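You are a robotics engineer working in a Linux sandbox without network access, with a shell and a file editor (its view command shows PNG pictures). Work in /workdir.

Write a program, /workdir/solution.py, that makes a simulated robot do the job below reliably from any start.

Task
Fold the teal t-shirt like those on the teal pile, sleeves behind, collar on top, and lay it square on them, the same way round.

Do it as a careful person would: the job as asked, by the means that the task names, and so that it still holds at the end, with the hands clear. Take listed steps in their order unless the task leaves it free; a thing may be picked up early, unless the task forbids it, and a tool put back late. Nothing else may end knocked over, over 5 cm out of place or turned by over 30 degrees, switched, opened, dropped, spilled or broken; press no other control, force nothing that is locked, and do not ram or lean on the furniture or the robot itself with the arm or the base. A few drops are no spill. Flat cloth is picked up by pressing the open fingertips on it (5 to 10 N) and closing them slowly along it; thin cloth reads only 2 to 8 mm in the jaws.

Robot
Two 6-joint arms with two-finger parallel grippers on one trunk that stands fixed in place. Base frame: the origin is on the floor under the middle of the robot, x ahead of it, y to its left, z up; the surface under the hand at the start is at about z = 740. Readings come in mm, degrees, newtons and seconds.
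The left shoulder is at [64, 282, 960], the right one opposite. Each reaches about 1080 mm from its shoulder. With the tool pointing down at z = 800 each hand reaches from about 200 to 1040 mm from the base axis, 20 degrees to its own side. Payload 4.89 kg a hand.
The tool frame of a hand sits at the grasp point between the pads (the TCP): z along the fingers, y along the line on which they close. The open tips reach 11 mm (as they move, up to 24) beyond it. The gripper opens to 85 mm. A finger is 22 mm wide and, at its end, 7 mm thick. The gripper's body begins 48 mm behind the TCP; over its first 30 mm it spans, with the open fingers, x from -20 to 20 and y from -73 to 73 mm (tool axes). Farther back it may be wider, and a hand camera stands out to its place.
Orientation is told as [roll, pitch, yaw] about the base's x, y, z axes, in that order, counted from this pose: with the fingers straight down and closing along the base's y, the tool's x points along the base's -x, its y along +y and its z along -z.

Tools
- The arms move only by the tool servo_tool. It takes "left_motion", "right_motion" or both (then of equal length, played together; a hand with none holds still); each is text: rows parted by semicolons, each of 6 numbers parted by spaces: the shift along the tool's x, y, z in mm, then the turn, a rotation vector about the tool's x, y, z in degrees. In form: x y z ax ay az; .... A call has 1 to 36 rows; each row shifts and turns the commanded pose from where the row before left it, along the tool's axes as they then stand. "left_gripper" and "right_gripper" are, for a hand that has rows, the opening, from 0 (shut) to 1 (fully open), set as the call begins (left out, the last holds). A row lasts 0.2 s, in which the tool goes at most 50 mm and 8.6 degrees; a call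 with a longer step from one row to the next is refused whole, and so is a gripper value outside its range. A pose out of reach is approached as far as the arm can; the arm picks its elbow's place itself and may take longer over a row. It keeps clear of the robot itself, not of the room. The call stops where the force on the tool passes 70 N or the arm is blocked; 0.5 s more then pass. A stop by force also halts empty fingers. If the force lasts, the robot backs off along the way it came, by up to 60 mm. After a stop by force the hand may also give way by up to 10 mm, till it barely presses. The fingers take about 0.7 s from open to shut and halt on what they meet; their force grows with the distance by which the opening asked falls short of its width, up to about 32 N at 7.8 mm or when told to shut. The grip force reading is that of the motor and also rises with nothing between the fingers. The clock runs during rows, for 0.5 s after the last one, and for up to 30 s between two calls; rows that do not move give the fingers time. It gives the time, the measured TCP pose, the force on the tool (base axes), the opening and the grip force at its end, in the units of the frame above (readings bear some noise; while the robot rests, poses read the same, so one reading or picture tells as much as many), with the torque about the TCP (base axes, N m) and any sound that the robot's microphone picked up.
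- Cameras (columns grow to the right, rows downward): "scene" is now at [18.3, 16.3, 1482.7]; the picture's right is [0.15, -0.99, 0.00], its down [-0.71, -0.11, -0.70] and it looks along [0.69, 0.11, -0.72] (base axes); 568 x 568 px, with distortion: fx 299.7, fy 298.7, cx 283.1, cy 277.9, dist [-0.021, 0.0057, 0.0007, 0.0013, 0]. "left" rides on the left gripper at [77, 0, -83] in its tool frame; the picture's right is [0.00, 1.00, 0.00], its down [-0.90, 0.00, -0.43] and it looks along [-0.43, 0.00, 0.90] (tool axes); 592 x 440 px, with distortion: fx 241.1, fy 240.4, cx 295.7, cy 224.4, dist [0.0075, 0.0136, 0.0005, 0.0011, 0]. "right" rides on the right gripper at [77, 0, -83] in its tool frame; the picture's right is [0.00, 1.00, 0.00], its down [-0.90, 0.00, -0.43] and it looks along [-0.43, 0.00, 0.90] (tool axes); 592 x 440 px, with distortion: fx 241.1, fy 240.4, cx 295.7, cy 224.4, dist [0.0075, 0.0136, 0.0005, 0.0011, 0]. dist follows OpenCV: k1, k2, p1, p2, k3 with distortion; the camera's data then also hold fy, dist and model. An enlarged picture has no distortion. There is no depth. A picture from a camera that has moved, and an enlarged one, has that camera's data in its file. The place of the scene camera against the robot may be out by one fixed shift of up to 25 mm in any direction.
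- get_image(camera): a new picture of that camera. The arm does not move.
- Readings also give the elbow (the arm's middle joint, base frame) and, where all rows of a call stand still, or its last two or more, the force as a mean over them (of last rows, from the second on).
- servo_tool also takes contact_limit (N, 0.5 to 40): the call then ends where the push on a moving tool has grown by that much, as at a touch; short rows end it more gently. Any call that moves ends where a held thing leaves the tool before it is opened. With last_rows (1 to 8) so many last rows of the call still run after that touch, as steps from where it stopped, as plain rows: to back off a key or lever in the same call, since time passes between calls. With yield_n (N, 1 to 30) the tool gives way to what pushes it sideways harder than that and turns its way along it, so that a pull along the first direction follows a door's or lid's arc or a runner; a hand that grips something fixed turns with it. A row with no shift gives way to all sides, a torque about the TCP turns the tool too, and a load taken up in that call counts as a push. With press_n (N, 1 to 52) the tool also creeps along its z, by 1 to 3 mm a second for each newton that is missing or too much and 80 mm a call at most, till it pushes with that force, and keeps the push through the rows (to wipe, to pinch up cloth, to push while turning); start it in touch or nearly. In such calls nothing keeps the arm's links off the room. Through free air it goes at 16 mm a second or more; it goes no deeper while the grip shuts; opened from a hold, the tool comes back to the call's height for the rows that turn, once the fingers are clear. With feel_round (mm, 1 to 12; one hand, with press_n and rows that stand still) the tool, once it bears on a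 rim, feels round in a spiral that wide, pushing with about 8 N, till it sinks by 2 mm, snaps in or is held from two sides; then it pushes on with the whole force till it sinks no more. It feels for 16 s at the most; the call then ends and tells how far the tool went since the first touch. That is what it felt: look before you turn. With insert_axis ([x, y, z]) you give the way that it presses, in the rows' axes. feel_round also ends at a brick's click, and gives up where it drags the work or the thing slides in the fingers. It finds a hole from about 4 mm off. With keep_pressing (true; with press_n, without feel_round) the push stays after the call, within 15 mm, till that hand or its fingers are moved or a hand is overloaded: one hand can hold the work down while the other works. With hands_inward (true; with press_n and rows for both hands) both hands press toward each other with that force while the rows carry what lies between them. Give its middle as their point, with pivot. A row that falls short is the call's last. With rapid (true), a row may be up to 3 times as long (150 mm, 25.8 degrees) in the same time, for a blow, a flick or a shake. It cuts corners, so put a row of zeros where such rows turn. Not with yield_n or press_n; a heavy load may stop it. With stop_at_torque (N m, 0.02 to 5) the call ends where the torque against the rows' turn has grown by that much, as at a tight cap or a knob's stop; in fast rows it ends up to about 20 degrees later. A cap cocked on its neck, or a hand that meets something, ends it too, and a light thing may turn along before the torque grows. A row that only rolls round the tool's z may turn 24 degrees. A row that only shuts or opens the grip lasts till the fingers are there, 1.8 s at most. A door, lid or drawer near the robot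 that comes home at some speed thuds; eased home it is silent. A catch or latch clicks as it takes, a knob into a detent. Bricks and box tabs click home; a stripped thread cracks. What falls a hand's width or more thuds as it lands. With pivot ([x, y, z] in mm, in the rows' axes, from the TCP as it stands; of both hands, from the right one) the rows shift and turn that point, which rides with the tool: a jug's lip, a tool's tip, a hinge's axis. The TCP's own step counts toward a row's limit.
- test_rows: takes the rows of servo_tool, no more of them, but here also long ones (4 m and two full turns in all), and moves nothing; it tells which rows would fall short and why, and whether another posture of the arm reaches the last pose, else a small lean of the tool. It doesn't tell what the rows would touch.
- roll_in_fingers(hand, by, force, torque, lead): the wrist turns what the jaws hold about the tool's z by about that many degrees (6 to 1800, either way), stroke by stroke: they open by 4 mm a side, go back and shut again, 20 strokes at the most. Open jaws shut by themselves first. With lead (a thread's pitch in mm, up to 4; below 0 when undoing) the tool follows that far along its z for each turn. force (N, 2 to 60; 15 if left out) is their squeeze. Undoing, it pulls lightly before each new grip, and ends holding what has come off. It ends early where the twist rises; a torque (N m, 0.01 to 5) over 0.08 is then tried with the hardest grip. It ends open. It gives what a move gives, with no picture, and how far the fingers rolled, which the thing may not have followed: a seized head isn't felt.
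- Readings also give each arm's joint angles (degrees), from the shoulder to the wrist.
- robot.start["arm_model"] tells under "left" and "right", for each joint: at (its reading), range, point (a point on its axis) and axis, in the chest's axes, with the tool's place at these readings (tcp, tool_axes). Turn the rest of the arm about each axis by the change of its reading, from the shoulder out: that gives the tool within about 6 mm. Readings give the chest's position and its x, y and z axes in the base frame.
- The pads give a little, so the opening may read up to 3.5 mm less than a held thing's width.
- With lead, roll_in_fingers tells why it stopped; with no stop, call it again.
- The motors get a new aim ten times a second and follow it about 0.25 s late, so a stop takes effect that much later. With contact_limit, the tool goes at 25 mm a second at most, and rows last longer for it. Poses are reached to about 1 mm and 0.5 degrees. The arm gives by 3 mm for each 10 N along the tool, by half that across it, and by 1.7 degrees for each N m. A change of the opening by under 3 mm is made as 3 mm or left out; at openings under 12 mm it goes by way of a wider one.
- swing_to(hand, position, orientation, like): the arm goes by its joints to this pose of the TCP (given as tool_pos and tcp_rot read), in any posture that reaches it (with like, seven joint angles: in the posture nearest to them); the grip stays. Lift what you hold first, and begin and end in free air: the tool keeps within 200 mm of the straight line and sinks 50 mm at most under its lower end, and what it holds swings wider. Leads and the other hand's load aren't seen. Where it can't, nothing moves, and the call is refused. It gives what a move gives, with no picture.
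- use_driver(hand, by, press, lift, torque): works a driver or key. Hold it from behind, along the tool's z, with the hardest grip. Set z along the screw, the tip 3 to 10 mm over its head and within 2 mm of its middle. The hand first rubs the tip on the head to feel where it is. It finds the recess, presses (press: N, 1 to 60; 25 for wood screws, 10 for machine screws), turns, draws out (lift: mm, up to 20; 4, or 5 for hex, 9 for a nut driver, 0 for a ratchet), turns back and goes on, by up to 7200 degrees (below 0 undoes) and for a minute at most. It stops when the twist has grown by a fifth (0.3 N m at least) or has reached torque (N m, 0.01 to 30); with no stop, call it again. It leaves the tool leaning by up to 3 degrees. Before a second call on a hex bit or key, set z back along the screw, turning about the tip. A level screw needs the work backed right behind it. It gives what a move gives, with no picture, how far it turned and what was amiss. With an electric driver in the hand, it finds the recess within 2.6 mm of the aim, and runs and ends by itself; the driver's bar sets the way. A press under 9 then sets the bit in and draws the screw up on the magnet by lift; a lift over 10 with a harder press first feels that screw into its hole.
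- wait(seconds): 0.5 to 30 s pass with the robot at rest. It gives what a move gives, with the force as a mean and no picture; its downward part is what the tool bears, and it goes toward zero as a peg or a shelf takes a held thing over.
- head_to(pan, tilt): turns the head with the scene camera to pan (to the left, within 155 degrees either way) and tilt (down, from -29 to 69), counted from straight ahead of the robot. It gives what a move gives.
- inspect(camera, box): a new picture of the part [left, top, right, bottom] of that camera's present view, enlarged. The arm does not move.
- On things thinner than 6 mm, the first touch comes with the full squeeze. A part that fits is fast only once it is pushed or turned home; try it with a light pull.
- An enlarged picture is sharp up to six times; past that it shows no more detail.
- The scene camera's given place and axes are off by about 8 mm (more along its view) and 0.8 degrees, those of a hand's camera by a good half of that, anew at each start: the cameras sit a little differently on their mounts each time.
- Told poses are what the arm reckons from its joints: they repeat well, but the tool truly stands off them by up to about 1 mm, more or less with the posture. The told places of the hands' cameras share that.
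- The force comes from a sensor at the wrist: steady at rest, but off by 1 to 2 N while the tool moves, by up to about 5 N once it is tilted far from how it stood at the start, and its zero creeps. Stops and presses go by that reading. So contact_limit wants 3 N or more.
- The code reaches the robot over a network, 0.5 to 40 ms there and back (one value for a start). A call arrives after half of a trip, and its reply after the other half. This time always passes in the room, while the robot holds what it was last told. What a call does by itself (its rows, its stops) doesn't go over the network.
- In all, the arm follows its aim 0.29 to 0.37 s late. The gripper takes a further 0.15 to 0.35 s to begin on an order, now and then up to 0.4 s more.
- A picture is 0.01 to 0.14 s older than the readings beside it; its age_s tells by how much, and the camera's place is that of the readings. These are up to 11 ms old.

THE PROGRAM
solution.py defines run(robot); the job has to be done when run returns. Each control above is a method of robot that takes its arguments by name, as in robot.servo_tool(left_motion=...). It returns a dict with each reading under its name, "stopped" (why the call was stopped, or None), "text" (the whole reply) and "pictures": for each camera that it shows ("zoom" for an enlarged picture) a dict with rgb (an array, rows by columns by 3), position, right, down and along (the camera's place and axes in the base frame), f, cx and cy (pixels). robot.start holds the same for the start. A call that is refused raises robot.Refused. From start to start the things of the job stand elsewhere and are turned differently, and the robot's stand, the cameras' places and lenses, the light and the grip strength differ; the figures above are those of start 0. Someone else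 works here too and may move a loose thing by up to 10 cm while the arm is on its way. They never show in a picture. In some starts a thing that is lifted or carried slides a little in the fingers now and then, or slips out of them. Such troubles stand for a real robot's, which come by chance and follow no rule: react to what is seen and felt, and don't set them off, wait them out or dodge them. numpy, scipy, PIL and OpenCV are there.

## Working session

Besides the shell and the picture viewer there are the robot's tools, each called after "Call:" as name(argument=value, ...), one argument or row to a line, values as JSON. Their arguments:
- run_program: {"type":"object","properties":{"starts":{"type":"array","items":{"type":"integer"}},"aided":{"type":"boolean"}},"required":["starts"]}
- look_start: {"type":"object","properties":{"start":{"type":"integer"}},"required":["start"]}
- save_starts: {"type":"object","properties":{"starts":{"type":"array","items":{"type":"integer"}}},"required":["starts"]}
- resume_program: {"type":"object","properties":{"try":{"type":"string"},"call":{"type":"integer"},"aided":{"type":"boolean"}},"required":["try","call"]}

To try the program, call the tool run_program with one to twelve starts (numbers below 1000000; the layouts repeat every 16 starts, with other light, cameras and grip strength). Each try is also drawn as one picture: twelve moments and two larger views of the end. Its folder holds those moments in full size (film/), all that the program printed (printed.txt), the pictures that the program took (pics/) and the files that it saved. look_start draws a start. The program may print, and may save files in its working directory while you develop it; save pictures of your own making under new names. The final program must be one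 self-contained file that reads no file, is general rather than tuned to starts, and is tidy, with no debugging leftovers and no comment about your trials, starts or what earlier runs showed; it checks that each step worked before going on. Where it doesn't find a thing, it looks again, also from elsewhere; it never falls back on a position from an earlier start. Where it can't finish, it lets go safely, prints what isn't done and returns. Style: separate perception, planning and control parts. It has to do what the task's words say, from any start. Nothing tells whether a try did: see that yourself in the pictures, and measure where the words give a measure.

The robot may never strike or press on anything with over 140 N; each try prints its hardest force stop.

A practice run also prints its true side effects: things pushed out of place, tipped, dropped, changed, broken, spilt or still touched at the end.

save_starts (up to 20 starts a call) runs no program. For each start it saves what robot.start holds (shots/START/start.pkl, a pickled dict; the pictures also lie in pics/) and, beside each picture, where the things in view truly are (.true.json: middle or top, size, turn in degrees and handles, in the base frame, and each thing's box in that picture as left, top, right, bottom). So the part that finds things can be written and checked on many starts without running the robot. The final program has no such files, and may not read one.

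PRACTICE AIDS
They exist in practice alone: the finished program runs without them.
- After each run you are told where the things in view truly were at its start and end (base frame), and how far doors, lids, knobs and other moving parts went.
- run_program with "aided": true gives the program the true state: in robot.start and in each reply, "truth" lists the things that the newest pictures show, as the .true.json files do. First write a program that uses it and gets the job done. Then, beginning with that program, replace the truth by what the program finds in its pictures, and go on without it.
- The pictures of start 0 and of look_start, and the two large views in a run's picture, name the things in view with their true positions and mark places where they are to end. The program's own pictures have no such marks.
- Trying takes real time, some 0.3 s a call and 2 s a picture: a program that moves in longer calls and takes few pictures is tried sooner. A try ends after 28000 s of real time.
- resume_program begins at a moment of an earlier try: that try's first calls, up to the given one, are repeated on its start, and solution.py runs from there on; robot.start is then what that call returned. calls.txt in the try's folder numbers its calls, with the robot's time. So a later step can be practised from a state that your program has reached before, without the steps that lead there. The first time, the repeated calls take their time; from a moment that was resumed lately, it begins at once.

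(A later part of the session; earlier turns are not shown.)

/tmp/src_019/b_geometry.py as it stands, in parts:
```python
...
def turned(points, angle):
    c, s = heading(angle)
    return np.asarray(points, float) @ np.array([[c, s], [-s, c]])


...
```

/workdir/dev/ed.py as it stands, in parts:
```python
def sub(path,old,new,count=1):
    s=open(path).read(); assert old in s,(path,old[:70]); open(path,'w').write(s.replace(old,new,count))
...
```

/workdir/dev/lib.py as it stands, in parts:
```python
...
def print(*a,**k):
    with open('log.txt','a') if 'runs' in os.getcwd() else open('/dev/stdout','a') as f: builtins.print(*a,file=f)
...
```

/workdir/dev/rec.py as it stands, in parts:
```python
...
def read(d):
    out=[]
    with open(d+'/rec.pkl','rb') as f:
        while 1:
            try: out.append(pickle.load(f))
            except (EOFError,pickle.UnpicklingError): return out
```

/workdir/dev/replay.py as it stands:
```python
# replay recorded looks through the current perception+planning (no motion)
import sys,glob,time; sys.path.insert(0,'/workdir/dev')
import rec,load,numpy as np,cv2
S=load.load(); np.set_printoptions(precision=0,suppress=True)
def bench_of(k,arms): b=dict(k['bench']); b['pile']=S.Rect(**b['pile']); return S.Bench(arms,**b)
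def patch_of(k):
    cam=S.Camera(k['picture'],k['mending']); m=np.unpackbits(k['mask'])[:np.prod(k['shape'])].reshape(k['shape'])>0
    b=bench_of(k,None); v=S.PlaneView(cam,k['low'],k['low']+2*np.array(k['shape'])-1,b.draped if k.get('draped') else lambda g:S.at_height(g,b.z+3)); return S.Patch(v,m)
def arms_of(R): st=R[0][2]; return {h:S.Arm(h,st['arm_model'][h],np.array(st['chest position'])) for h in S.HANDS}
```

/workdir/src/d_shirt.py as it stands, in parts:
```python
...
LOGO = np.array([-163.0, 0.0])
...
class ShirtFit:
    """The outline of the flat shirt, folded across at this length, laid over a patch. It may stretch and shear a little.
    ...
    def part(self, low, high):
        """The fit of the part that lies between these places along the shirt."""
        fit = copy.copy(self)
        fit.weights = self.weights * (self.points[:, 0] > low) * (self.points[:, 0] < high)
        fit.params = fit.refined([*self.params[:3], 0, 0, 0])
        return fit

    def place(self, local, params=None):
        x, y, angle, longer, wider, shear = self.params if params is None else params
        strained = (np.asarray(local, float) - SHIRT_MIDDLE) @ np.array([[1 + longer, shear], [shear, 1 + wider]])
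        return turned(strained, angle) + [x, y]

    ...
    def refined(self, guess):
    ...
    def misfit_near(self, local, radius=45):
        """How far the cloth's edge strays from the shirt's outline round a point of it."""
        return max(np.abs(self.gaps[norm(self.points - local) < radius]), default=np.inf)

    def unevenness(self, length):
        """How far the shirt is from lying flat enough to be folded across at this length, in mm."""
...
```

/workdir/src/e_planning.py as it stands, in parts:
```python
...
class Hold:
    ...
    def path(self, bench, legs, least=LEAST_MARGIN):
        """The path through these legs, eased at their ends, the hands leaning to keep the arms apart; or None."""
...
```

```bash
cd /workdir; cat src/g_job.py; cat dev/trail.py
```

```text
# ----------------------------------------------------------------------------------------
# Looking round
# ----------------------------------------------------------------------------------------

ROOM_LOW, ROOM_HIGH = (100, -1100), (1350, 1200)


class Scout:
    """Takes the pictures and touches that tell where things are, and keeps the bench up to date."""

    def __init__(self, body):
        self.body = body
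        self.bench = None

    def survey(self):
        body, z = self.body, NOMINAL_TABLE_Z
        body.follow([(FAST, LOOKOUT)], dict.fromkeys(HANDS, 0.0))
        view, patches = self.search(z, lambda view: blobs(view.cloth(), 30000))
        self.bench = bench = Bench(body.arms, *find_table(view, view.grid[patches[0]].mean(0)), z)
        self.calibrate(view)
        bench.pile_top = bench.z + 40
        _, bench.pile = self.search(bench.pile_top, lambda view: self.pile_near(view.camera, likely_piles(view), 0.8))
        self.feel_pile()
        self.check_pile()
        body.look_at([*bench.middle(), bench.z])
        bench.low, bench.high = find_table(PlaneView.level(body.picture(), ROOM_LOW, ROOM_HIGH, bench.z), bench.middle())

    def search(self, z, finder):
        """Turn the head over the table till the finder finds something in a view."""
        for pan in (0, -30, 30, -55, 55):
            self.body.look_at([*(self.body.eye[:2] + 740 * heading(pan)), z])
            view = PlaneView.level(self.body.picture(), ROOM_LOW, ROOM_HIGH, z)
            found = finder(view)
            if found:
                return view, found
        raise Trouble("the shirts aren't to be seen")

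    def calibrate(self, view):
        """Mend the scene camera's place by watching the fingertips, and feel the table's height."""
        body, bench, sightings, heights = self.body, self.bench, [], []
        for poses in plan_sightings(bench, view):
            if len(sightings) >= 6:
                break
            with contextlib.suppress(Trouble):
                body.hover(poses, 180, 0.0)
                body.follow([(CARRY, poses), STILL])
                body.look_at(np.mean([pose[:3] for pose in poses.values()], axis=0))
                wide = body.picture()
                for hand in poses:
                    camera = body.close_up(wide, tip_of(body.pose(hand))[None], 45)
                    found = find_fingertip(camera, body.pose(hand))
                    sightings += [(camera.picture, *found)] if found else []
                if not heights:
                    hand, pose = next(iter(poses.items()))
                    body.follow([(LAY, {hand: tip_pose(tip_of(pose) - [0, 0, 20], pose[3], (0, 0), bench.z)}), STILL])
                    heights.append(body.touch(hand))
            body.withdraw(bench.z)
        body.mending = fit_mending(sightings)
        bench.z = heights[0] if heights else bench.z

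    def feel_pile(self):
        body, bench = self.body, self.bench
        hand = min(HANDS, key=lambda h: norm(bench.pile.centre - body.arms[h].base))
        arm, tip = body.arms[hand], np.append(bench.pile.centre, bench.pile_top + 30)
        poses = {hand: arm.pose_at(tip, arm.azimuth(tip), bench.z)}
        with contextlib.suppress(Trouble):
            body.hover(poses, HOVER, 0.0)
            body.follow([(LAY, poses), STILL])
            bench.pile_top = body.touch(hand)
        body.withdraw(bench.z)

    def close_view(self, wide, places, to_room):
        camera = self.body.close_up(wide, to_room(hull_of(places)), 14)
        return PlaneView(camera, places.min(0) - 200, places.max(0) + 200, to_room)

    def pile_near(self, wide, places, least_fit, load=0.0):
        """The pile, with a load this high on it, that fits best at one of these places; or None."""
        top = self.bench.pile_top + load
        views = (self.close_view(wide, place + 290 * heading(np.arange(0, 360, 30)), lambda g: at_height(g, top)) for place in places)
        found = [find_pile(view, place, self.bench.z + 2, top) for view, place in zip(views, places)]
        return max((pair for pair in found if pair and pair[1] > least_fit), key=lambda pair: pair[1], default=[None])[0]

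    def check_pile(self, load=0.0):
        """Look whether the pile is still where it was and follow it if it has moved. Tells whether it shows clearly."""
        bench = self.bench
        self.body.look_at([*bench.pile.centre, bench.z])
        wide = self.body.picture()
        pile = clear = self.pile_near(wide, [bench.pile.centre], 0.55 if load else 0.85, load)
        if pile is None and not load:
            pile = self.pile_near(wide, [bench.pile.centre], 0.6)
            pile = pile if pile and norm(pile.centre - bench.pile.centre) > 15 else None
        if pile and abs(wrap(pile.angle - bench.pile.angle)) < 45:
            bench.pile = replace(bench.pile, centre=pile.centre, angle=pile.angle) if load or not clear else pile
        return clear is not None

    def shirt(self, load=0.0):
        """The cloth on the table, or None if there is none beside the pile and a load this high on it."""
        body, bench, z = self.body, self.bench, self.bench.z + LAYER

        def finder(view):
            pile = view.inside(box_shadow(view.camera, bench.pile, bench.z, bench.pile_top + load, z, 12))
            return Patch.largest(view, pile | (bench.on_table(view.grid) < -250))

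        def look_at(place):
            body.look_at([*place, z])
            return finder(PlaneView(body.picture(), bench.low - 260, bench.high + 60, bench.draped))

        patch = look_at(bench.middle()) or look_at(bench.pile.centre) or look_at([bench.middle()[0], bench.high[1]])
        if patch is None:
            return None
        if (grown(patch.mask, 10) & ~patch.view.seen).any():
            patch = look_at(patch.centre) or patch
        return finder(self.close_view(patch.view.camera, patch.outline, bench.draped)) or patch

    def hanging(self, hold):
        bench = self.bench
        corners = np.vstack([at_height(bench.pile.corners(15), z) for z in (bench.z, bench.pile_top)])
        patch = hanging_patch(self.body.picture(), hold.station[:3], hold.station[3], corners)
        if patch is None:
            raise Trouble("no cloth hangs from the hands")
        return patch

    def from_above(self, margin, height):
        """The cloth within this margin of the pile and this high over its top, seen straight down from a hand; or None."""
        body, bench = self.body, self.bench
        plan = plan_look_down(bench, bench.pile.centre)
        if plan is None:
            raise Trouble("no way to look down on the pile")
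        hand, pose = plan
        body.hover({hand: pose}, 0, FULL_OPENING)
        body.follow([STILL], hands=[hand])
        z, rim = bench.pile_top + height, bench.pile.corners(90)
        view = PlaneView.level(body.close_up(body.picture(hand), at_height(rim, z), 0, hand), rim.min(0), rim.max(0), z)
        body.withdraw(bench.z)
        return Patch.largest(view, bench.pile.depth(view.grid) < -margin)


# ----------------------------------------------------------------------------------------
# The job
# ----------------------------------------------------------------------------------------

MOST_STEPS = 60
MOST_STACKINGS = 4
OPEN_AREA = 180000.0
FOLD_TENSION = 5.0
FLAT_TOLERANCE, FOLD_TOLERANCE, STACK_TOLERANCE = 17.0, 16.0, 21.0


class Job:
    """Look, take the step that the shirt's state calls for, and look again."""

    def __init__(self, robot):
        self.body = Body(robot)
        self.scout = Scout(self.body)
        self.pile_home = None
        self.bare_pile = self.packet = None
        self.halved = False
        self.on_pile = False
        self.moves = []

    @property
    def bench(self):
        return self.scout.bench

    @property
    def packet_length(self):
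        return self.bench.pile.length + PILE_ROUNDING

    def lately(self, *moves):
        """How many of the last moves in a row were among these, failed ones included."""
        return len(list(itertools.takewhile(lambda move: move in moves, (move for move in self.moves[::-1] if move != "trouble"))))

    # Parts of moves

    def take(self, move, poses, opening=PINCH_OPENING):
        self.moves.append(move)
        self.body.hover(poses, HOVER, opening)
        self.body.pinch(poses)

    def take_taut(self, move, poses, opening=PINCH_OPENING):
        """Take a fold line by its ends and pull it straight."""
        self.take(move, poses, opening)
        self.body.carry([(SLOW, {hand: raised(pose, 25) for hand, pose in self.body.holding().items()}), STILL])
        self.body.stretch(STRETCH, FOLD_TENSION)

    def carry(self, legs, stretch=0.0):
        self.body.carry(legs and Hold(self.body.holding(), stretch).path(self.bench, legs, 2 * LEAST_MARGIN))

    def lay(self, legs, stretch=0.0):
        self.carry(legs, stretch)
        self.body.let_go()
        self.body.withdraw(self.bench.z)

    def hang_and_lay(self):
        """Let the held cloth hang out, and lay it down where the next step can get at it."""
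        body = self.body
        self.halved = False
        self.carry(plan_showing(self.bench, Hold(body.holding())))
        self.on_pile, self.packet = False, None
        if len(body.holding()) == 2:
            body.stretch(min(150.0, max(820 - Hold(body.holding()).span, 10) / 2), 3.5)
        else:
            body.follow([STILL] * 2, hands=body.holding())
        hold = Hold(body.holding(), -14)
        self.lay(plan_spreading_lay(self.bench, hold, self.scout.hanging(hold)), -14)

    def lift_and_lay(self, move, poses):
        self.body.look_at([*self.bench.middle(), self.bench.z + 280])
        self.take(move, poses)
        self.hang_and_lay()

    def slide_pile(self, goal):
        """Push the pile to a place, looking after each push. Leaned fingers keep off a shirt that lies on it."""
        body, bench = self.body, self.bench
        for _ in range(4):
            plan = norm(goal - bench.pile.centre) > 20 and plan_push(bench, goal, 25 if self.on_pile else 0)
            if not plan:
                return
            if self.pile_home is None:
                self.pile_home = bench.pile.centre
            hand, path, shift = plan
            body.hover(path[0][1], 0, FULL_OPENING)
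            body.follow(path[1:])
            bench.pile = replace(bench.pile, centre=bench.pile.centre + shift)
            body.withdraw(bench.z)
            self.scout.check_pile(PACKET_HEIGHT if self.on_pile else 0.0)

    # Moves

    def spread(self, fit):
        """One move toward a shirt that lies flat and face up. A halved one falls open when lifted by its cuffs.

        Where two-handed moves lead nowhere, the shirt is hung up by one corner for a new beginning.
        """
        bench, patch, recent = self.bench, fit.patch, self.moves[-4:]
        is_open, plan = patch.area > OPEN_AREA, None
        fresh = recent[-1:] in ([], ["trouble"]) and patch.area < 0.8 * OPEN_AREA
        if not fresh and self.lately("ends", "apex", *EDGE_COSTS) < (8 if fit.share > 0.55 else 4 if is_open else 3):
            near, far, apex = ends_and_apex(patch.outline)
            if self.halved or recent[-1:] == ["one corner"] and not (is_open and fit.share > 0.45):
                move, pairs = "ends", [fit.cuffs()] * self.halved + [(near, far)]
            else:
                move, pairs = "apex", [(apex, near), (apex, far)]
                plan = fit.share > 0.42 and is_open and plan_edge(bench, fit, {m: 3000 * recent.count(m) ** 2 for m in recent})
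            plan = plan or (move, plan_two_corners(bench, patch, pairs))
        if plan is None or plan[1] is None:
            plan = "one corner", plan_one_corner(bench, patch, bench.z + 2 * LAYER, self.moves[-9:].count("one corner"))
        if plan[1] is None:
            raise Trouble("no part of the shirt is within reach")
        self.lift_and_lay(*plan)

    def take_off_pile(self):
        failures = self.moves[-12:].count("trouble") if self.moves[-1:] == ["trouble"] else 0
        poses = plan_unstacking(self.bench, self.packet, failures)
        if poses is None:
            raise Trouble("the top of the pile is out of reach")
        self.lift_and_lay("one corner", poses)

    def halve(self, fit, length):
        """Lift the shirt this far below its collar and lay it down on its hem. Tells whether that could be planned."""
        ways = plan_stackings(self.bench)
        plan = plan_halving(self.bench, fit, length, [way for way in ways if way.side in fit.free_sleeves()] or ways)
        if plan:
            self.take_taut("across", plan[0])
            self.lay(plan[1])
            self.halved = True
        return bool(plan)

    def smooth(self, way):
        with contextlib.suppress(Trouble):
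            for poses in plan_pats(self.bench, way):
                self.body.pat(poses)
        self.body.withdraw(self.bench.z)

    def stack(self, halved, ways):
        """Lay the halved shirt on the pile, or first bring the pile within reach. Tells whether either could be planned."""
        bench = self.bench
        for way in ways:
            way = replace(way, pile=bench.pile) if self.moves[-1] == "push" else way
            plan = plan_stack(bench, halved, way)
            if plan and norm(way.pile.centre - bench.pile.centre) > 20:
                self.moves.append("push")
                self.slide_pile(way.pile.centre)
            elif plan:
                self.bare_pile = self.scout.from_above(25, -8.0)
                self.take_taut("stack", plan[0], DEEP_OPENING)
                self.halved, self.on_pile = False, True
                self.lay(plan[1])
                self.smooth(way)
            if plan:
                return True
        return False

    def fold(self, fit):
        """The next folding move, if the shirt lies well enough for it. Tells whether one was made.

        The longer a state is sought in vain, the less is asked of it. One end of the shirt may lie
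        bunched, as it hangs out when the shirt is folded across; for the hem that is sure only if the
        shirt was laid down by its shoulders.
        """
        bench, length = self.bench, self.packet_length - CREASE_BULGE
        if fit.logo is None or fit.share < 0.4 or self.lately("across", "push", "stack") > 6:
            return False
        if not self.halved:
            slack = min(5 * max(self.lately("apex", *EDGE_COSTS) - 2, 0) + 20 * self.lately("across"), 20)
            fits = [fit, fit.part(-np.inf, -290)] + [fit.part(-440, np.inf)] * (self.moves[-1:] == ["shoulder and shoulder"])
            unevenness = np.array([part.unevenness(length) for part in fits]) + 3 * np.arange(len(fits)).clip(max=1)
            return unevenness.min() < FLAT_TOLERANCE + slack and self.halve(fits[unevenness.argmin()], length)
        halved = HalvedShirt(fit)
        slack = min(2 * (self.moves.count("across") - 1), 6)
        if not fit.face_up or fit.share < 0.55 or max(halved.flaws(self.packet_length, bench.pile.width).values()) > FOLD_TOLERANCE + slack:
            return False
        ways = [way for way in plan_stackings(bench, fit.patch.outline) if way.side in fit.free_sleeves()]
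        return self.stack(halved, ways) or self.halve(fit, halved.length - 16)

    def step(self):
        """Look at the shirt and do what comes next. Tells whether there is a shirt to work on."""
        pile_is_bare = not self.on_pile and self.scout.check_pile()
        patch = self.scout.shirt(3 * PACKET_HEIGHT if self.on_pile else 0.0)
        if patch is None and pile_is_bare:
            return False
        if patch is None or self.on_pile and patch.area < 20000:
            self.take_off_pile()
        else:
            fit = ShirtFit(patch, self.packet_length if self.halved else np.inf)
            if not self.fold(fit):
                self.spread(fit)
        return True

    def recover(self):
        """Put down whatever is still held and clear the view."""
        body, bench = self.body, self.bench
        self.moves.append("trouble")
        held = body.holding()
        if held and max(pose[2] for pose in held.values()) > bench.z + 120:
            self.halved = False
            hand = min(held, key=lambda h: norm(bench.middle() - body.arms[h].base))
            other = HANDS[1 - HANDS.index(hand)]
            with contextlib.suppress(Trouble):
                body.let_go([other])
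                body.follow(plan_withdrawal(body.arms, {other: body.pose(other)}, bench.z) + [(FAST, {other: ASIDE[other]})])
                self.hang_and_lay()
                self.moves.append("one corner")
            with contextlib.suppress(Trouble):
                if hand in body.holding():
                    body.follow([(CARRY, {hand: body.arms[hand].pose_at(np.append(bench.middle(), bench.z + 60), 0, bench.z)})])
        with contextlib.suppress(Trouble):
            body.let_go()
        body.withdraw(bench.z)

    def put_shirt_on_pile(self):
        """Work till the shirt lies well on the pile. Tells what is amiss in the end."""
        with contextlib.suppress(Trouble):
            self.slide_pile(plan_clearing(self.bench))
        for _ in range(MOST_STEPS):
            try:
                if not self.step():
                    return ["the shirt is no longer on the table"]
                if self.moves[-1] == "stack":
                    self.packet = self.scout.from_above(85, PACKET_HEIGHT)
                    flaws = stack_flaws(self.bench.pile, self.bare_pile, self.packet)
                    amiss = [f"the shirt on the pile is {flaw}" for flaw, size in flaws.items() if size > STACK_TOLERANCE]
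                    if not amiss or self.moves.count("stack") >= MOST_STACKINGS:
                        return amiss
            except Trouble:
                self.recover()
        return ["the shirt isn't folded and on the pile"]

    def put_pile_back(self):
        """Tells what is amiss in the end."""
        for _ in range(3):
            if self.pile_home is None or norm(self.pile_home - self.bench.pile.centre) < 25:
                return []
            try:
                self.slide_pile(self.pile_home)
            except Trouble:
                self.recover()
                self.scout.check_pile(PACKET_HEIGHT if self.on_pile else 0.0)
        return ["the pile isn't back in its place"] * int(norm(self.pile_home - self.bench.pile.centre) > 40)

    def run(self):
        try:
            self.scout.survey()
            amiss = self.put_shirt_on_pile() + self.put_pile_back()
        except Trouble as trouble:
            amiss = [str(trouble)]
        for text in amiss:
            print(f"Not done: {text}.")


def run(robot):
    Job(robot).run()

import sys as _sys; _sys.path.insert(0,'/workdir/dev')
import rec as _rec, traceback as _tb, time as _time
LIMIT=3000
SNAPS=('down',)
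def variant(no): pass
def main(job,R,no): job.run()
def run(robot):
    R=_rec.Rec(robot,LIMIT); no=_rec.startno(); variant(no); job=Job(R); body=job.body; scout=job.scout; G=globals()
    def wrap_(obj,name,after=None,before=None):
        f=obj[name] if isinstance(obj,dict) else getattr(obj,name)
        def g(*a,**k):
            if before: before(*a,**k)
            r=f(*a,**k)
            if after: after(r,*a,**k)
            return r
        obj.__setitem__(name,g) if isinstance(obj,dict) else setattr(obj,name,g)
    def bench_(): return {k:(dict(v.__dict__) if k=='pile' else v) for k,v in job.bench.__dict__.items() if k!='arms'}
    def snap(tag):
        if tag not in SNAPS or job.moves[-1] not in ('across','stack'): return
        pts=np.array([tip_of(body.pose(h)) for h in body.holding()] or [[600,0,740]])
        pts=np.vstack([pts,np.c_[pts[:,:2],np.full(len(pts),740.)]])
        cam=body.close_up(body.picture(),pts,95); R.note('snap',what=tag+' '+job.moves[-1],picture=cam.picture,n=R.n)
    def seen(patch,*a,**k):
        if patch: R.note('seen',picture=patch.view.camera.picture,low=patch.view.low,shape=patch.mask.shape,mask=np.packbits(patch.mask),mending=body.mending,
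               bench=bench_(),n=R.n,moves=list(job.moves),truth=R.truth,halved=job.halved,draped=True)
    wrap_(scout,'shirt',seen)
    wrap_(scout,'hanging',lambda r,hold:R.note('snap',what='hang '+job.moves[-1],picture=r.view.camera.picture,n=R.n,station=hold.station,mending=body.mending))
    wrap_(scout,'check_pile',lambda r,*a,**k:_rec.log('PILE',np.round(job.bench.pile.centre),np.round([job.bench.pile.angle,job.bench.pile.length,job.bench.pile.width,job.bench.pile_top,job.bench.z],1)))
    wrap_(scout,'from_above',lambda r,*a,**k:r and R.note('final',picture=r.view.camera.picture,bench=bench_(),truth=R.truth,n=R.n))
    wrap_(job,'take',before=lambda move,poses,*a:(_rec.log('MOVE',move),R.note('take',poses=poses,move=move)))
    wrap_(job,'recover',before=lambda *a,**k:_rec.log('TROUBLE',_sys.exc_info()[1]))
    wrap_(body,'let_go',before=lambda *a,**k:snap('down') if body.holding() else None)
    wrap_(body,'stretch',lambda r,*a,**k:snap('taut'))
    wrap_(HalvedShirt,'flaws',lambda r,*a:_rec.log('FLAWS',{k:round(float(v)) for k,v in r.items()}))
    wrap_(G,'stack_flaws',lambda r,*a:_rec.log('FINAL',{k:np.round(float(v)) for k,v in r.items()}))
    wrap_(ShirtFit,'unevenness',lambda r,s,*a:_rec.log('UNEVEN %.0f'%r,np.round(s.params[3:],3),'%.2f'%s.share))
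    wrap_(G,'plan_stackings',lambda r,b,*a:_rec.log('WAYS',[(w.side,w.collar_hand[0],int(w.cost),np.round(w.pile.centre-b.pile.centre).astype(int).tolist()) for w in r]))
    wrap_(ShirtFit,'__init__',lambda r,s,patch,*a,**k:(_rec.log('FIT share %.2f up %d area %d %s'%(s.share,s.face_up,patch.area/1000,np.round(s.params,2).tolist())),a and R.note('fit',outline=s.place(s.points),share=s.share,up=s.face_up,params=s.params)))
    for name in ('plan_halving','plan_stack','plan_edge','plan_spreading_lay','plan_showing','plan_push'):
        wrap_(G,name,lambda r,*a,name=name,**k:None if r else _rec.log('NONE',name))
    try: main(job,R,no)
    except _rec.TimeUp: _rec.log('TIME UP')
    except Exception: _rec.log(_tb.format_exc())
    _rec.log('MOVES',job.moves)
```

```bash
cd /workdir; cat dev/replan.py; cat dev/rec.py; cat dev/build.py; cat dev/ed.py; cat dev/trymock.py
```

```text
import sys; sys.path.insert(0,'/workdir/dev')
from replay import *
import traceback,os
class Fake: pass
ims=[]
for d in sys.argv[2:]:
    R=rec.read(d); arms=arms_of(R); out=[]
    for name,k,r in R:
        if name!='note:seen': continue
        if any('side' in m or 'packet' in m for m in k['moves']): continue
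        job=S.Job.__new__(S.Job); job.scout=Fake(); job.scout.bench=b=bench_of(k,arms); job.moves=list(k['moves']); job.halved=k.get('halved',False); job.on_pile=False; job.pile_home=None
        did=[]; P=[]; job.scout.from_above=lambda *a:None; job.slide_pile=lambda g:did.append('push')
        job.lift_and_lay=lambda m,p:(did.append(m),P.append(p)); job.smooth=lambda w:None; hl=job.halve; F=[]; job.halve=lambda f,l:(F.append(f),hl(f,l))[1]; job.take_taut=lambda m,p,*a:(did.append(m),P.append(p)); job.lay=lambda legs,*a:None
        t=time.process_time(); patch=patch_of(k); hv=job.halved
        if patch.area<150000 and not hv: continue
        try:
            fit=S.ShirtFit(patch,job.packet_length if hv else np.inf)
            if not job.fold(fit): job.spread(fit)
        except S.Trouble as e: did.append('TROUBLE %s'%e)
        except Exception: traceback.print_exc()
        t=time.process_time()-t; fit=F[0] if F else fit; u=fit.unevenness(364)
        out.append('#%d %s%s (%.0fs)'%(k['n'],'H ' if hv else '',' '.join(did).replace('shoulder','s').replace(' and ','&'),t))
        if hv: continue
        v=S.PlaneView.level(patch.view.camera,patch.centre-450,patch.centre+450,743); im=load.show(v,1.3); [load.dot(im,v,q,(0,255,255) if fit.face_up else (255,0,255),3) for q in fit.place(fit.points[fit.weights>0])]
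        for h,p in (P[0] if P else {}).items():
            tp=S.tip_of(p)[:2]; a=S.axes_of(p)[:2,1]*20; load.poly(im,v,[tp-a,tp+a],(0,0,255) if h=='left' else (0,160,255),th=5)
        cv2.putText(im,'%s#%d u%.0f %s'%(d[-2:],k['n'],u,' '.join(did).replace('shoulder','s').replace(' and ','&')),(3,26),0,1,(0,0,255),2); ims.append(im)
    print(d[-2:],'; '.join(out),flush=True)
cv2.imwrite(sys.argv[1],load.tile(ims,int(os.environ.get('C',10)),1860//int(os.environ.get('C',10))))
"""recording proxy for development runs"""
import os,time,pickle,builtins,traceback,numpy as np
def startno():
    try: return int(os.getcwd().split('start')[-1].split('_')[0])
    except ValueError: return int(os.environ.get('START',0))
def log(*a):
    with open('log.txt','a') as f: builtins.print(*a,file=f)
class TimeUp(BaseException): pass
class Rec:
    def __init__(s,robot,limit=1e9):
        s._r=robot; s.start=robot.start; s.Refused=robot.Refused; s.t0=time.time(); s.n=0; s.limit=limit
        s.truth=robot.start.get('truth'); s.f=open('rec.pkl','wb'); pickle.dump(('start',{},dict(robot.start)),s.f); s.clock=robot.start.get('clock')
    def note(s,tag,**k): pickle.dump(('note:'+tag,k,None),s.f); s.f.flush()
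    def __getattr__(s,name):
        def call(**k):
            if time.time()-s.t0>s.limit: raise TimeUp()
            t=time.time()
            try: r=getattr(s._r,name)(**k)
            except s.Refused as e:
                log('REFUSED',name,e); pickle.dump((name,k,{'refused':str(e)}),s.f); raise
            s.n+=1; pickle.dump((name,k,dict(r)),s.f); s.f.flush()
            if r.get('truth'): s.truth=r['truth']
            s.clock=r.get('clock',s.clock)
            m='#%d %s %.0f/%.0f t=%s'%(s.n,name[:5],time.time()-t,time.time()-s.t0,r.get('clock',''))
            if name=='servo_tool':
                m+=' '+','.join(o for o in k if not o.startswith(('left','right','rapid')))
                for h in('left','right'):
                    if h+'_motion' in k: m+=' |%s%s%s F%s w%.1f g%.0f'%(h[0].upper(),np.round(r[h+'_tool_pos']).astype(int).tolist(),np.round(r[h+'_tcp_rot']).astype(int).tolist(),np.round(r.get(h+'_mean force',r[h+'_contact_force']),1).tolist(),r[h+'_gripper_width'],r[h+'_finger_force'])
                m=m.replace(', ',',')
            if r.get('stopped'): m+=' STOP '+r['stopped'][:90]
            log(m); return r
        return call
def read(d):
    out=[]
    with open(d+'/rec.pkl','rb') as f:
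        while 1:
            try: out.append(pickle.load(f))
            except (EOFError,pickle.UnpicklingError): return out
import sys; sys.path.insert(0,'/workdir/dev')
from load import source
t=source().rstrip('\n')+'\n'
if len(sys.argv)>1: t+='\n'+open(sys.argv[1]).read()
open('/workdir/solution.py','w').write(t); compile(t,'s','exec'); print(len(t.splitlines()),'lines')
def sub(path,old,new,count=1):
    s=open(path).read(); assert old in s,(path,old[:70]); open(path,'w').write(s.replace(old,new,count))
def between(path,a,b,new):
    s=open(path).read(); i=s.index(a); j=s.index(b,i) if b else len(s); open(path,'w').write(s[:i]+new+s[j:])
A,G,C,D,E,F,J=('/workdir/src/'+n+'.py' for n in 'a_head b_geometry c_perception d_shirt e_planning f_control g_job'.split())
import sys,time,traceback,os; sys.path.insert(0,'/workdir/dev')
import numpy as np,cv2,load,mock
S=load.load(); np.set_printoptions(precision=0,suppress=True); L=[]
def spy(name,show):
    f=getattr(S,name)
    def g(*a,**k):
        t=time.process_time(); r=f(*a,**k); t=time.process_time()-t; m=show(r,*a)
        if m: L.append(m+(' (%.1fs)'%t if t>0.9 else ''))
        return r
    setattr(S,name,g)
spy('plan_halving',lambda r,*a:'halve %s'%(r and r[1][-1][1][[0,1,3]]))
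spy('plan_stack',lambda r,b,h,w:'stack %s %s %s %s'%(bool(r),w.side,w.collar_hand,w.pile.centre-b.pile.centre))
if os.environ.get('V'): spy('plan_pinches',lambda r,b,g,*a:None if r or len(g)<2 else 'nopinch %s'%np.ravel([v[0] for v in g.values()]))
spy('plan_edge',lambda r,*a:'edge %s'%(r and r[0]))
spy('plan_spreading_lay',lambda r,*a:'lay %s'%(r and r[-1][1][[0,1,3]]))
spy('plan_showing',lambda r,*a:None if r else 'NO SHOW')
spy('plan_push',lambda r,*a:'push %s'%(r and (r[0],r[2]),))
spy('stack_flaws',lambda r,*a:'final %s'%np.array(list(r.values())))
un=S.ShirtFit.unevenness
def unev(s,l): r=un(s,l); L.append('u%.0f %s'%(r,s.params[3:5]*100)); return r
S.ShirtFit.unevenness=unev
fl=S.HalvedShirt.flaws
def flaws(s,*w): r=fl(s,*w); L.append('flaws %s'%np.array(list(r.values()))); return r
S.HalvedShirt.flaws=flaws
for no in map(int,sys.argv[2:]):
    flat=None; L.clear()
    if sys.argv[1]!='heap':
        near,left,pl=mock.LAY[no%16]; flat=np.array([near+300,min(left-380,pl+480),float(sys.argv[1])])
    M=mock.Mock(S,no,flat); job=S.Job(M); t=time.time(); S.MOST_STEPS=int(os.environ.get('N',10)); S.FOLD_TOLERANCE=float(os.environ.get('TOL',60)); S.MOST_STACKINGS=1
    rec=job.recover
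    def recover(*a):
        L.append('TROUBLE %s %s'%(job.moves[-1:],sys.exc_info()[1])); rec(*a)
    job.recover=recover
    try: job.run()
    except KeyboardInterrupt: pass
    except Exception: traceback.print_exc()
    print(no,mock.LAY[no%16][0],job.moves,'clock %.0f real %.0f'%(M.clock,time.time()-t),M.result(),M.warn[:2],len(M.warn),'\n    ','; '.join(L),flush=True)
    M.snap(); F=M.film; F=[F[i] for i in np.unique(np.linspace(0,len(F)-1,48).astype(int))]
    cv2.imwrite(f'/tmp/mock{no}.png',load.tile(F,6))
```

```bash
cd /workdir; cat dev/view.py dev/finals.py dev/corners.py; ls runs | tail -30; ls runs/019_start68; head -30 runs/019_start68/calls.txt | cut -c1-200
```

```text
# view.py run_dir out [kinds] [first:last] : sheet of what the program saw and did
import sys; sys.path.insert(0,'/workdir/dev')
import rec,load,numpy as np,cv2
S=load.load()
def frames(d,kinds=('seen','snap','final'),size=300,gain=1.25):
    R=rec.read(d); out=[]; last=None; n=0
    for name,k,r in R:
        if name=='note:seen':
            b=k['bench']; cam=S.Camera(k['picture'],k['mending']); m=np.unpackbits(k['mask'])[:np.prod(k['shape'])].reshape(k['shape'])
            c=k['low']+2*np.array([(a.min()+a.max())/2 for a in np.nonzero(m)]); v=S.PlaneView.level(cam,c-470,c+470,b['z']+3); im=load.show(v,gain)
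            o=cv2.findContours(m,cv2.RETR_EXTERNAL,cv2.CHAIN_APPROX_NONE)[0][0][:,0,::-1]*2+k['low']
            load.poly(im,v,[b['low'],[b['low'][0],b['high'][1]],b['high'],[b['high'][0],b['low'][1]]],(255,128,0))
            last=[im,v,'#%d'%k['n'],False]
            if 'seen' in kinds: out.append(last)
        elif name=='note:fit' and last and not last[3]:
            load.poly(last[0],last[1],k['outline'],(0,255,255) if k['up'] else (255,0,255)); last[2]+=' %.2f'%k['share']
        elif name=='note:take' and last:
            for h,p in k['poses'].items():
                t=S.tip_of(p)[:2]; a=S.axes_of(p)[:2,1]*20; load.poly(last[0],last[1],[t-a,t+a],(0,0,255) if h=='left' else (0,160,255),th=4)
            last[2]+=' '+k['move']; last[3]=True
        elif name[5:] in ('snap','final') and name[5:] in kinds:
            out.append([np.clip(k['picture']['rgb'][...,::-1]*gain,0,255).astype('u1'),None,'#%s %s'%(k.get('n',''),k.get('what','final'))])
    ims=[]
    for o in out:
        f=size/max(o[0].shape[:2]); im=cv2.resize(o[0],None,fx=f,fy=f,interpolation=cv2.INTER_AREA)
        cv2.rectangle(im,(0,0),(8*len(o[2]),14),(0,0,0),-1); cv2.putText(im,o[2],(2,11),0,0.42,(255,255,255),1); ims.append(im)
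    return ims
if __name__=='__main__':
    a=sys.argv; kinds=a[2].split(',') if len(a)>2 else ('seen','snap','final'); size=int(a[4]) if len(a)>4 else 260; ims=[]
    for d in a[1].split(','):
        f=frames('/workdir/runs/'+d,kinds,size); ims+=eval('f[%s]'%a[3]) if len(a)>3 else f
    cv2.imwrite('/tmp/o.png',load.tile(ims,1820//size)); print(len(ims))
# finals.py run_glob : rectified top views of the loaded pile with the true slab drawn in
import sys; sys.path.insert(0,'/workdir/dev')
from replay import *
ims=[]
for d in sorted(sum((glob.glob('/workdir/runs/'+g) for g in sys.argv[1].split(',')),[])):
    R=rec.read(d); arms=arms_of(R); F=[k for n,k,r in R if n=='note:final']; takes=[k for n,k,r in R if n=='note:take' and k['move']=='stack']
    for bare,loaded,tk in zip(F[::2],F[1::2],takes):
        b=bench_of(loaded,arms); slabs=[t for t in (bare['truth'] or []) if t['name'].startswith('folded')]
        if slabs: t=max(slabs,key=lambda t:t['centre'][2]); T=S.Rect(np.array(t['centre'][:2],float),S.wrap(t['yaw']+90,180),372,286)
        else: T=S.Rect(b.pile.centre,b.pile.angle,372,286)
        out=[]
        for k,z in ((bare,b.pile_top-8),(loaded,b.pile_top+8)):
            cam=S.Camera(k['picture']); v=S.PlaneView(cam,(-260,-220),(260,220),lambda g:S.at_height(T.place(g),z)); p=S.Patch.largest(v,np.abs(v.grid[...,1])>(165 if k is bare else 215)); o=p.outline
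            out.append((v,p,[o[:,0].min(),o[:,0].max(),o[:,1].min(),o[:,1].max()]))
        sh=[t for t in (loaded['truth'] or []) if t['name']=='teal t-shirt']
        ch=min(tk['poses'],key=lambda h:0) 
        print(d[-7:],'est',T.local(b.pile.centre),'%.1f'%(b.pile.angle-T.angle),'%.0fx%.0f'%(b.pile.length,b.pile.width),'bare',np.array(out[0][2]),out[0][1].logo,'loaded',np.array(out[1][2]),out[1][1].logo,
              *(['mid',T.local(sh[0]['centre'][:2]),'neck',T.local(sh[0]['neck'][:2]),np.array(sh[0].get('size',0)),sh[0].get('yaw')] if sh else []))
        v,p,_=out[1]; im=load.show(v,1.3); load.poly(im,v,S.Rect(np.zeros(2),0,372,286).corners(),(0,0,255)); load.poly(im,v,out[0][1].outline,(0,255,255))
        im=cv2.resize(im,None,fx=2,fy=2); cv2.putText(im,d[-7:],(3,14),0,.5,(0,0,0),1); ims.append(im)
cv2.imwrite('/tmp/o.png',load.tile(ims,4 if len(ims)<9 else 6,None if len(ims)<9 else 310))
import sys; sys.path.insert(0,'/workdir/dev')
from replay import *
for d in sorted(glob.glob('/workdir/runs/'+sys.argv[1])):
    R=rec.read(d); arms=arms_of(R); F=[k for n,k,r in R if n=='note:final']
    for bare,k in zip(F[::2],F[1::2]):
        b=bench_of(k,arms); slabs=[t for t in (k['truth']+bare['truth']) if t['name'].startswith('folded') and t['centre'][2]>760]
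        if slabs: t=slabs[0]; T=S.Rect(np.array(t['centre'][:2],float),S.wrap(t['yaw']+90,180),372,286)
        else: T=b.pile
        t=[t for t in k['truth'] if t['name']=='teal t-shirt'][0]; c=T.local(np.array(t['corners'])[:,:2]); c=c[np.argsort(S.bearing(c))]
        print(d[-2:],'T' if slabs else 'e',*c,'own',*T.local(np.array(t['own_corners'])[:,:2]),'neck',T.local(t['neck'][:2]))
012_start10
013_start39
014_start39
015_start39
016_start39
017_start33
018_start48
018_start49
018_start50
018_start51
018_start52
018_start53
018_start54
018_start55
018_start56
018_start57
018_start58
018_start59
019_start60
019_start61
019_start62
019_start63
019_start64
019_start66
019_start67
019_start68
019_start69
019_start70
019_start73
019_start74
calls.txt
film
film.png
log.txt
pics
printed.txt
rec.pkl
solution.py
1 1.9 s servo_tool
2 3.1 s head_to
3 3.1 s get_image
4 5.7 s servo_tool
5 7.1 s servo_tool
6 8.2 s head_to
7 8.2 s get_image
8 8.3 s inspect
9 8.3 s inspect
10 9.4 s servo_tool
11 12.4 s servo_tool
12 14.9 s servo_tool
13 16.7 s servo_tool
14 18.1 s servo_tool
15 19.4 s head_to
16 19.4 s get_image
17 19.4 s inspect
18 19.5 s inspect
19 21.8 s servo_tool
20 24.5 s servo_tool
21 26.8 s servo_tool
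22 28.0 s head_to
23 28.1 s get_image
24 28.1 s inspect
25 28.2 s inspect
26 30.6 s servo_tool
27 32.0 s head_to
28 32.0 s get_image
29 32.3 s inspect
30 32.5 s inspect
```

```bash
cd /workdir; cat > /tmp/e.py <<'EOF'
import sys; sys.path.insert(0,'/workdir/dev')
from ed import *
sub(D,'''        fit.params = fit.refined([*self.params[:3], 0, 0, 0])
''','''        rigid = np.array([*self.params[:3], 0, 0, 0])
        on_logo = rigid + [*(self.logo - self.place(LOGO, rigid)), 0, 0, 0, 0]
        fit.params = max(map(fit.refined, (rigid, on_logo)), key=fit.merit)
''')
EOF
python3 /tmp/e.py; export OMP_NUM_THREADS=1; (time python3 dev/replan.py /tmp/o1.png runs/019_start6[0-4] runs/019_start66) > /tmp/r1.txt 2>&1 & (time python3 dev/replan.py /tmp/o2.png runs/019_start6[789] runs/019_start7* ) > /tmp/r2.txt 2>&1; wait; cat /tmp/r1.txt /tmp/r2.txt
```

```text
60 #78 apex (1s); #95 s&s (1s); #112 across (1s); #129 H push (1s); #140 H stack (1s)
61 #77 hem&cuff (2s); #94 apex (1s); #133 s&s (1s); #150 hem&s (1s); #167 s&s (2s); #184 H push (1s); #195 H stack (1s)
62 #78 s&s (1s); #95 s&s (1s); #147 hem&hem (2s); #164 across (2s); #181 H ends (0s)
63 #77 s&s (1s); #94 across (1s); #111 H push (0s); #122 H stack (0s); #183 hem&s (1s); #200 across (1s)
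64 #78 s&s (1s); #95 across (1s); #112 H push (0s); #123 H stack (0s); #184 apex (0s); #201 s&s (1s)
66 #101 hem&s (1s); #118 apex (1s); #130 s&s (2s); #147 across (1s); #164 across (1s); #177 across (1s); #194 H push (1s); #207 H push (1s)

real	0m38.425s
user	0m36.698s
sys	0m0.861s
67 #85 apex (1s); #102 hem&cuff (2s); #119 s&s (1s); #137 H push (1s); #154 s&s (1s); #171 hem&hem (1s); #188 s&s (1s)
68 #79 s&s (1s); #96 across (1s); #113 H push (1s); #124 H stack (0s)
69 #78 apex (0s); #95 s&s (1s); #112 one corner (0s); #146 apex (0s); #163 hem&hem (1s); #180 apex (1s); #197 one corner (0s)
70 #79 hem&hem (2s); #96 hem&hem (1s); #113 hem&s (1s); #130 across (1s); #147 H push (1s); #158 H stack (0s)
73 #84 s&s (1s); #101 across (1s); #118 H stack (0s)
74 #84 hem&s (1s); #101 across (1s); #118 H stack (0s); #129 H stack (0s); #220 hem&s (1s)

real	0m29.723s
user	0m27.905s
sys	0m0.940s
```

```bash
cd /workdir; python3 -c "
import cv2,numpy as np
a=cv2.imread('/tmp/o1.png');b=cv2.imread('/tmp/o2.png');w=max(a.shape[1],b.shape[1])
cv2.imwrite('/tmp/o.png',np.vstack([np.pad(x,((0,0),(0,w-x.shape[1]),(0,0))) for x in (a,b)]))"
```

```text
(no output)
```

View /tmp/o.png

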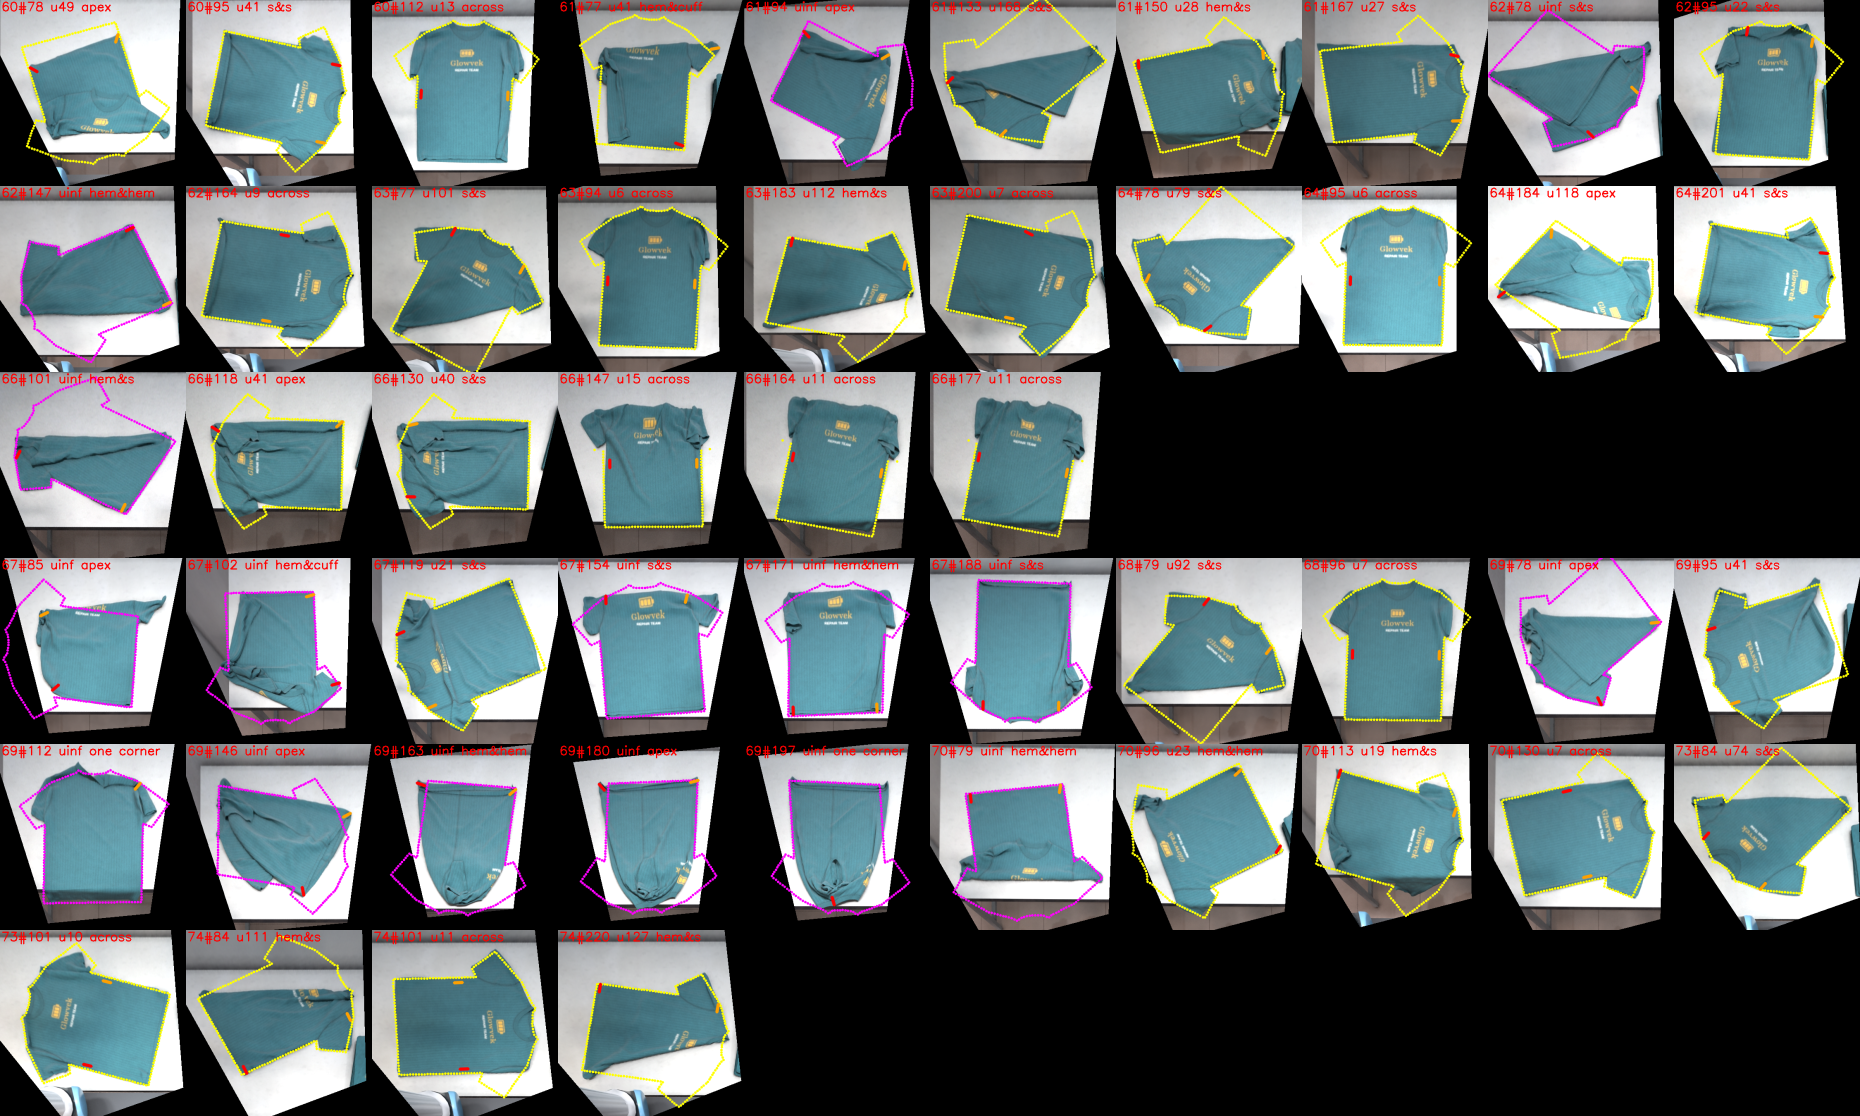

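```bash
cd /workdir; cat > /tmp/d.py <<'EOF'
import sys; sys.path.insert(0,'/workdir/dev')
from replay import *
np.set_printoptions(precision=2,suppress=True)
for d,ns in (('019_start67',(154,171)),('019_start61',(150,167)),('018_start50',(148,)),('018_start53',(146,)),('019_start70',(96,113)),('019_start62',(95,))):
    R=rec.read('runs/'+d)
    for name,k,r in R:
        if name=='note:seen' and k['n'] in ns:
            p=patch_of(k); fit=S.ShirtFit(p)
            print(d,k['n'],k['moves'][-2:],'logo',p.logo)
            for f in (fit,fit.part(-np.inf,-290),fit.part(-440,np.inf)) if p.logo is not None else ():
                print('   ',f.params,'share %.2f'%f.share,'logo miss',S.turned(p.logo-f.place(S.LOGO),-f.angle),'ends',[round(f.misfit_near([-364,s*235],55)) for s in (1,-1)],'u %.0f'%f.unevenness(364))
EOF
OMP_NUM_THREADS=1 python3 /tmp/d.py; cat dev/replay.py
```

```text
019_start67 154 ['across', 'ends'] logo [938.51  32.9 ]
    [716.7   12.92   4.59  -0.06   0.01   0.  ] share 0.68 logo miss [65.71  1.38] ends [3, 3] u inf
    [758.66  15.55   4.7    0.06   0.02  -0.  ] share 1.00 logo miss [3.66 2.87] ends [2, 2] u 41
    [695.62  11.27   6.64  -0.06   0.01  -0.01] share 0.61 logo miss [86.77 -5.74] ends [4, 4] u inf
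019_start67 171 ['ends', 'shoulder and shoulder'] logo [947.11   7.57]
    [728.35   1.07   0.71  -0.06  -0.03  -0.03] share 0.68 logo miss [61.83  8.75] ends [11, 9] u inf
    [762.95   0.18   0.4    0.04  -0.02  -0.03] share 0.96 logo miss [11.12 11.44] ends [12, 7] u 25
    [698.01   5.79   6.67  -0.03  -0.    -0.05] share 0.56 logo miss [ 86.25 -19.1 ] ends [5, 12] u inf
019_start61 150 ['ends', 'shoulder and shoulder'] logo [ 647.77 -273.57]
    [ 618.53 -110.09  284.31   -0.03   -0.02   -0.04] share 0.60 logo miss [ 3.98 -5.49] ends [5, 18] u 28
    [ 613.62 -115.03  284.38   -0.02   -0.     -0.05] share 0.88 logo miss [-1.13  2.13] ends [4, 29] u 29
    [ 621.75 -101.18  279.96   -0.03   -0.06    0.02] share 0.61 logo miss [12.55 -7.57] ends [4, 34] u 34
019_start61 167 ['shoulder and shoulder', 'hem and shoulder'] logo [746.31 -90.7 ]
    [694.63  72.13 277.6    0.    -0.04  -0.02] share 0.74 logo miss [ 1.2  33.39] ends [15, 2] u 27
    [693.36  74.37 277.47  -0.01  -0.04  -0.03] share 0.83 logo miss [ 4.59 36.54] ends [15, 4] u 29
    [689.5   65.9  277.2    0.    -0.07   0.01] share 0.77 logo miss [-4.68 35.7 ] ends [9, 1] u 29
018_start50 148 ['ends', 'hem and hem'] logo None
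018_start53 146 ['ends', 'apex'] logo [575.18 131.62]
    [732.23 107.22 171.23  -0.05  -0.02   0.01] share 0.90 logo miss [-0.33 -1.89] ends [4, 3] u 31
    [727.28 106.8  170.81  -0.03  -0.01   0.02] share 0.97 logo miss [-7.52 -3.97] ends [3, 4] u 22
    [739.24 105.72 171.12  -0.02  -0.02  -0.01] share 0.84 logo miss [3.17 0.65] ends [4, 2] u 17
019_start70 96 ['ends', 'hem and cuff'] logo [648.96 282.99]
    [699.82 124.85 116.59  -0.03   0.01   0.  ] share 0.66 logo miss [  2.9  -25.32] ends [4, 1] u 23
    [695.68 134.94 116.62  -0.     0.01  -0.  ] share 0.97 logo miss [-13.43 -23.85] ends [6, 1] u 22
    [702.85 118.65 116.44  -0.05   0.01   0.01] share 0.38 logo miss [ 13.08 -25.99] ends [3, 1] u 46
019_start70 113 ['hem and cuff', 'hem and hem'] logo [529.6   32.87]
    [570.69 191.91 254.67  -0.03  -0.    -0.01] share 0.77 logo miss [1.95 3.82] ends [4, 3] u 19
    [571.73 189.74 258.    -0.04   0.01  -0.05] share 0.82 logo miss [1.6  0.28] ends [2, 2] u 26
    [569.75 188.91 253.83  -0.04  -0.01  -0.01] share 0.90 logo miss [0.77 5.74] ends [4, 5] u 27
019_start62 95 ['ends', 'shoulder and shoulder'] logo [782.57  45.91]
    [611.42  70.09 355.55  -0.03  -0.03  -0.02] share 0.67 logo miss [10.73 -7.67] ends [4, 12] u 22
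    [618.97  68.54 355.09  -0.01  -0.02  -0.03] share 0.90 logo miss [-0.6  -4.08] ends [8, 18] u 18
    [612.07  73.69 355.3   -0.04  -0.06  -0.  ] share 0.60 logo miss [ 11.18 -13.45] ends [6, 9] u 28
# replay recorded looks through the current perception+planning (no motion)
import sys,glob,time; sys.path.insert(0,'/workdir/dev')
import rec,load,numpy as np,cv2
S=load.load(); np.set_printoptions(precision=0,suppress=True)
def bench_of(k,arms): b=dict(k['bench']); b['pile']=S.Rect(**b['pile']); return S.Bench(arms,**b)
def patch_of(k):
    cam=S.Camera(k['picture'],k['mending']); m=np.unpackbits(k['mask'])[:np.prod(k['shape'])].reshape(k['shape'])>0
    b=bench_of(k,None); v=S.PlaneView(cam,k['low'],k['low']+2*np.array(k['shape'])-1,b.draped if k.get('draped') else lambda g:S.at_height(g,b.z+3)); return S.Patch(v,m)
def arms_of(R): st=R[0][2]; return {h:S.Arm(h,st['arm_model'][h],np.array(st['chest position'])) for h in S.HANDS}
```

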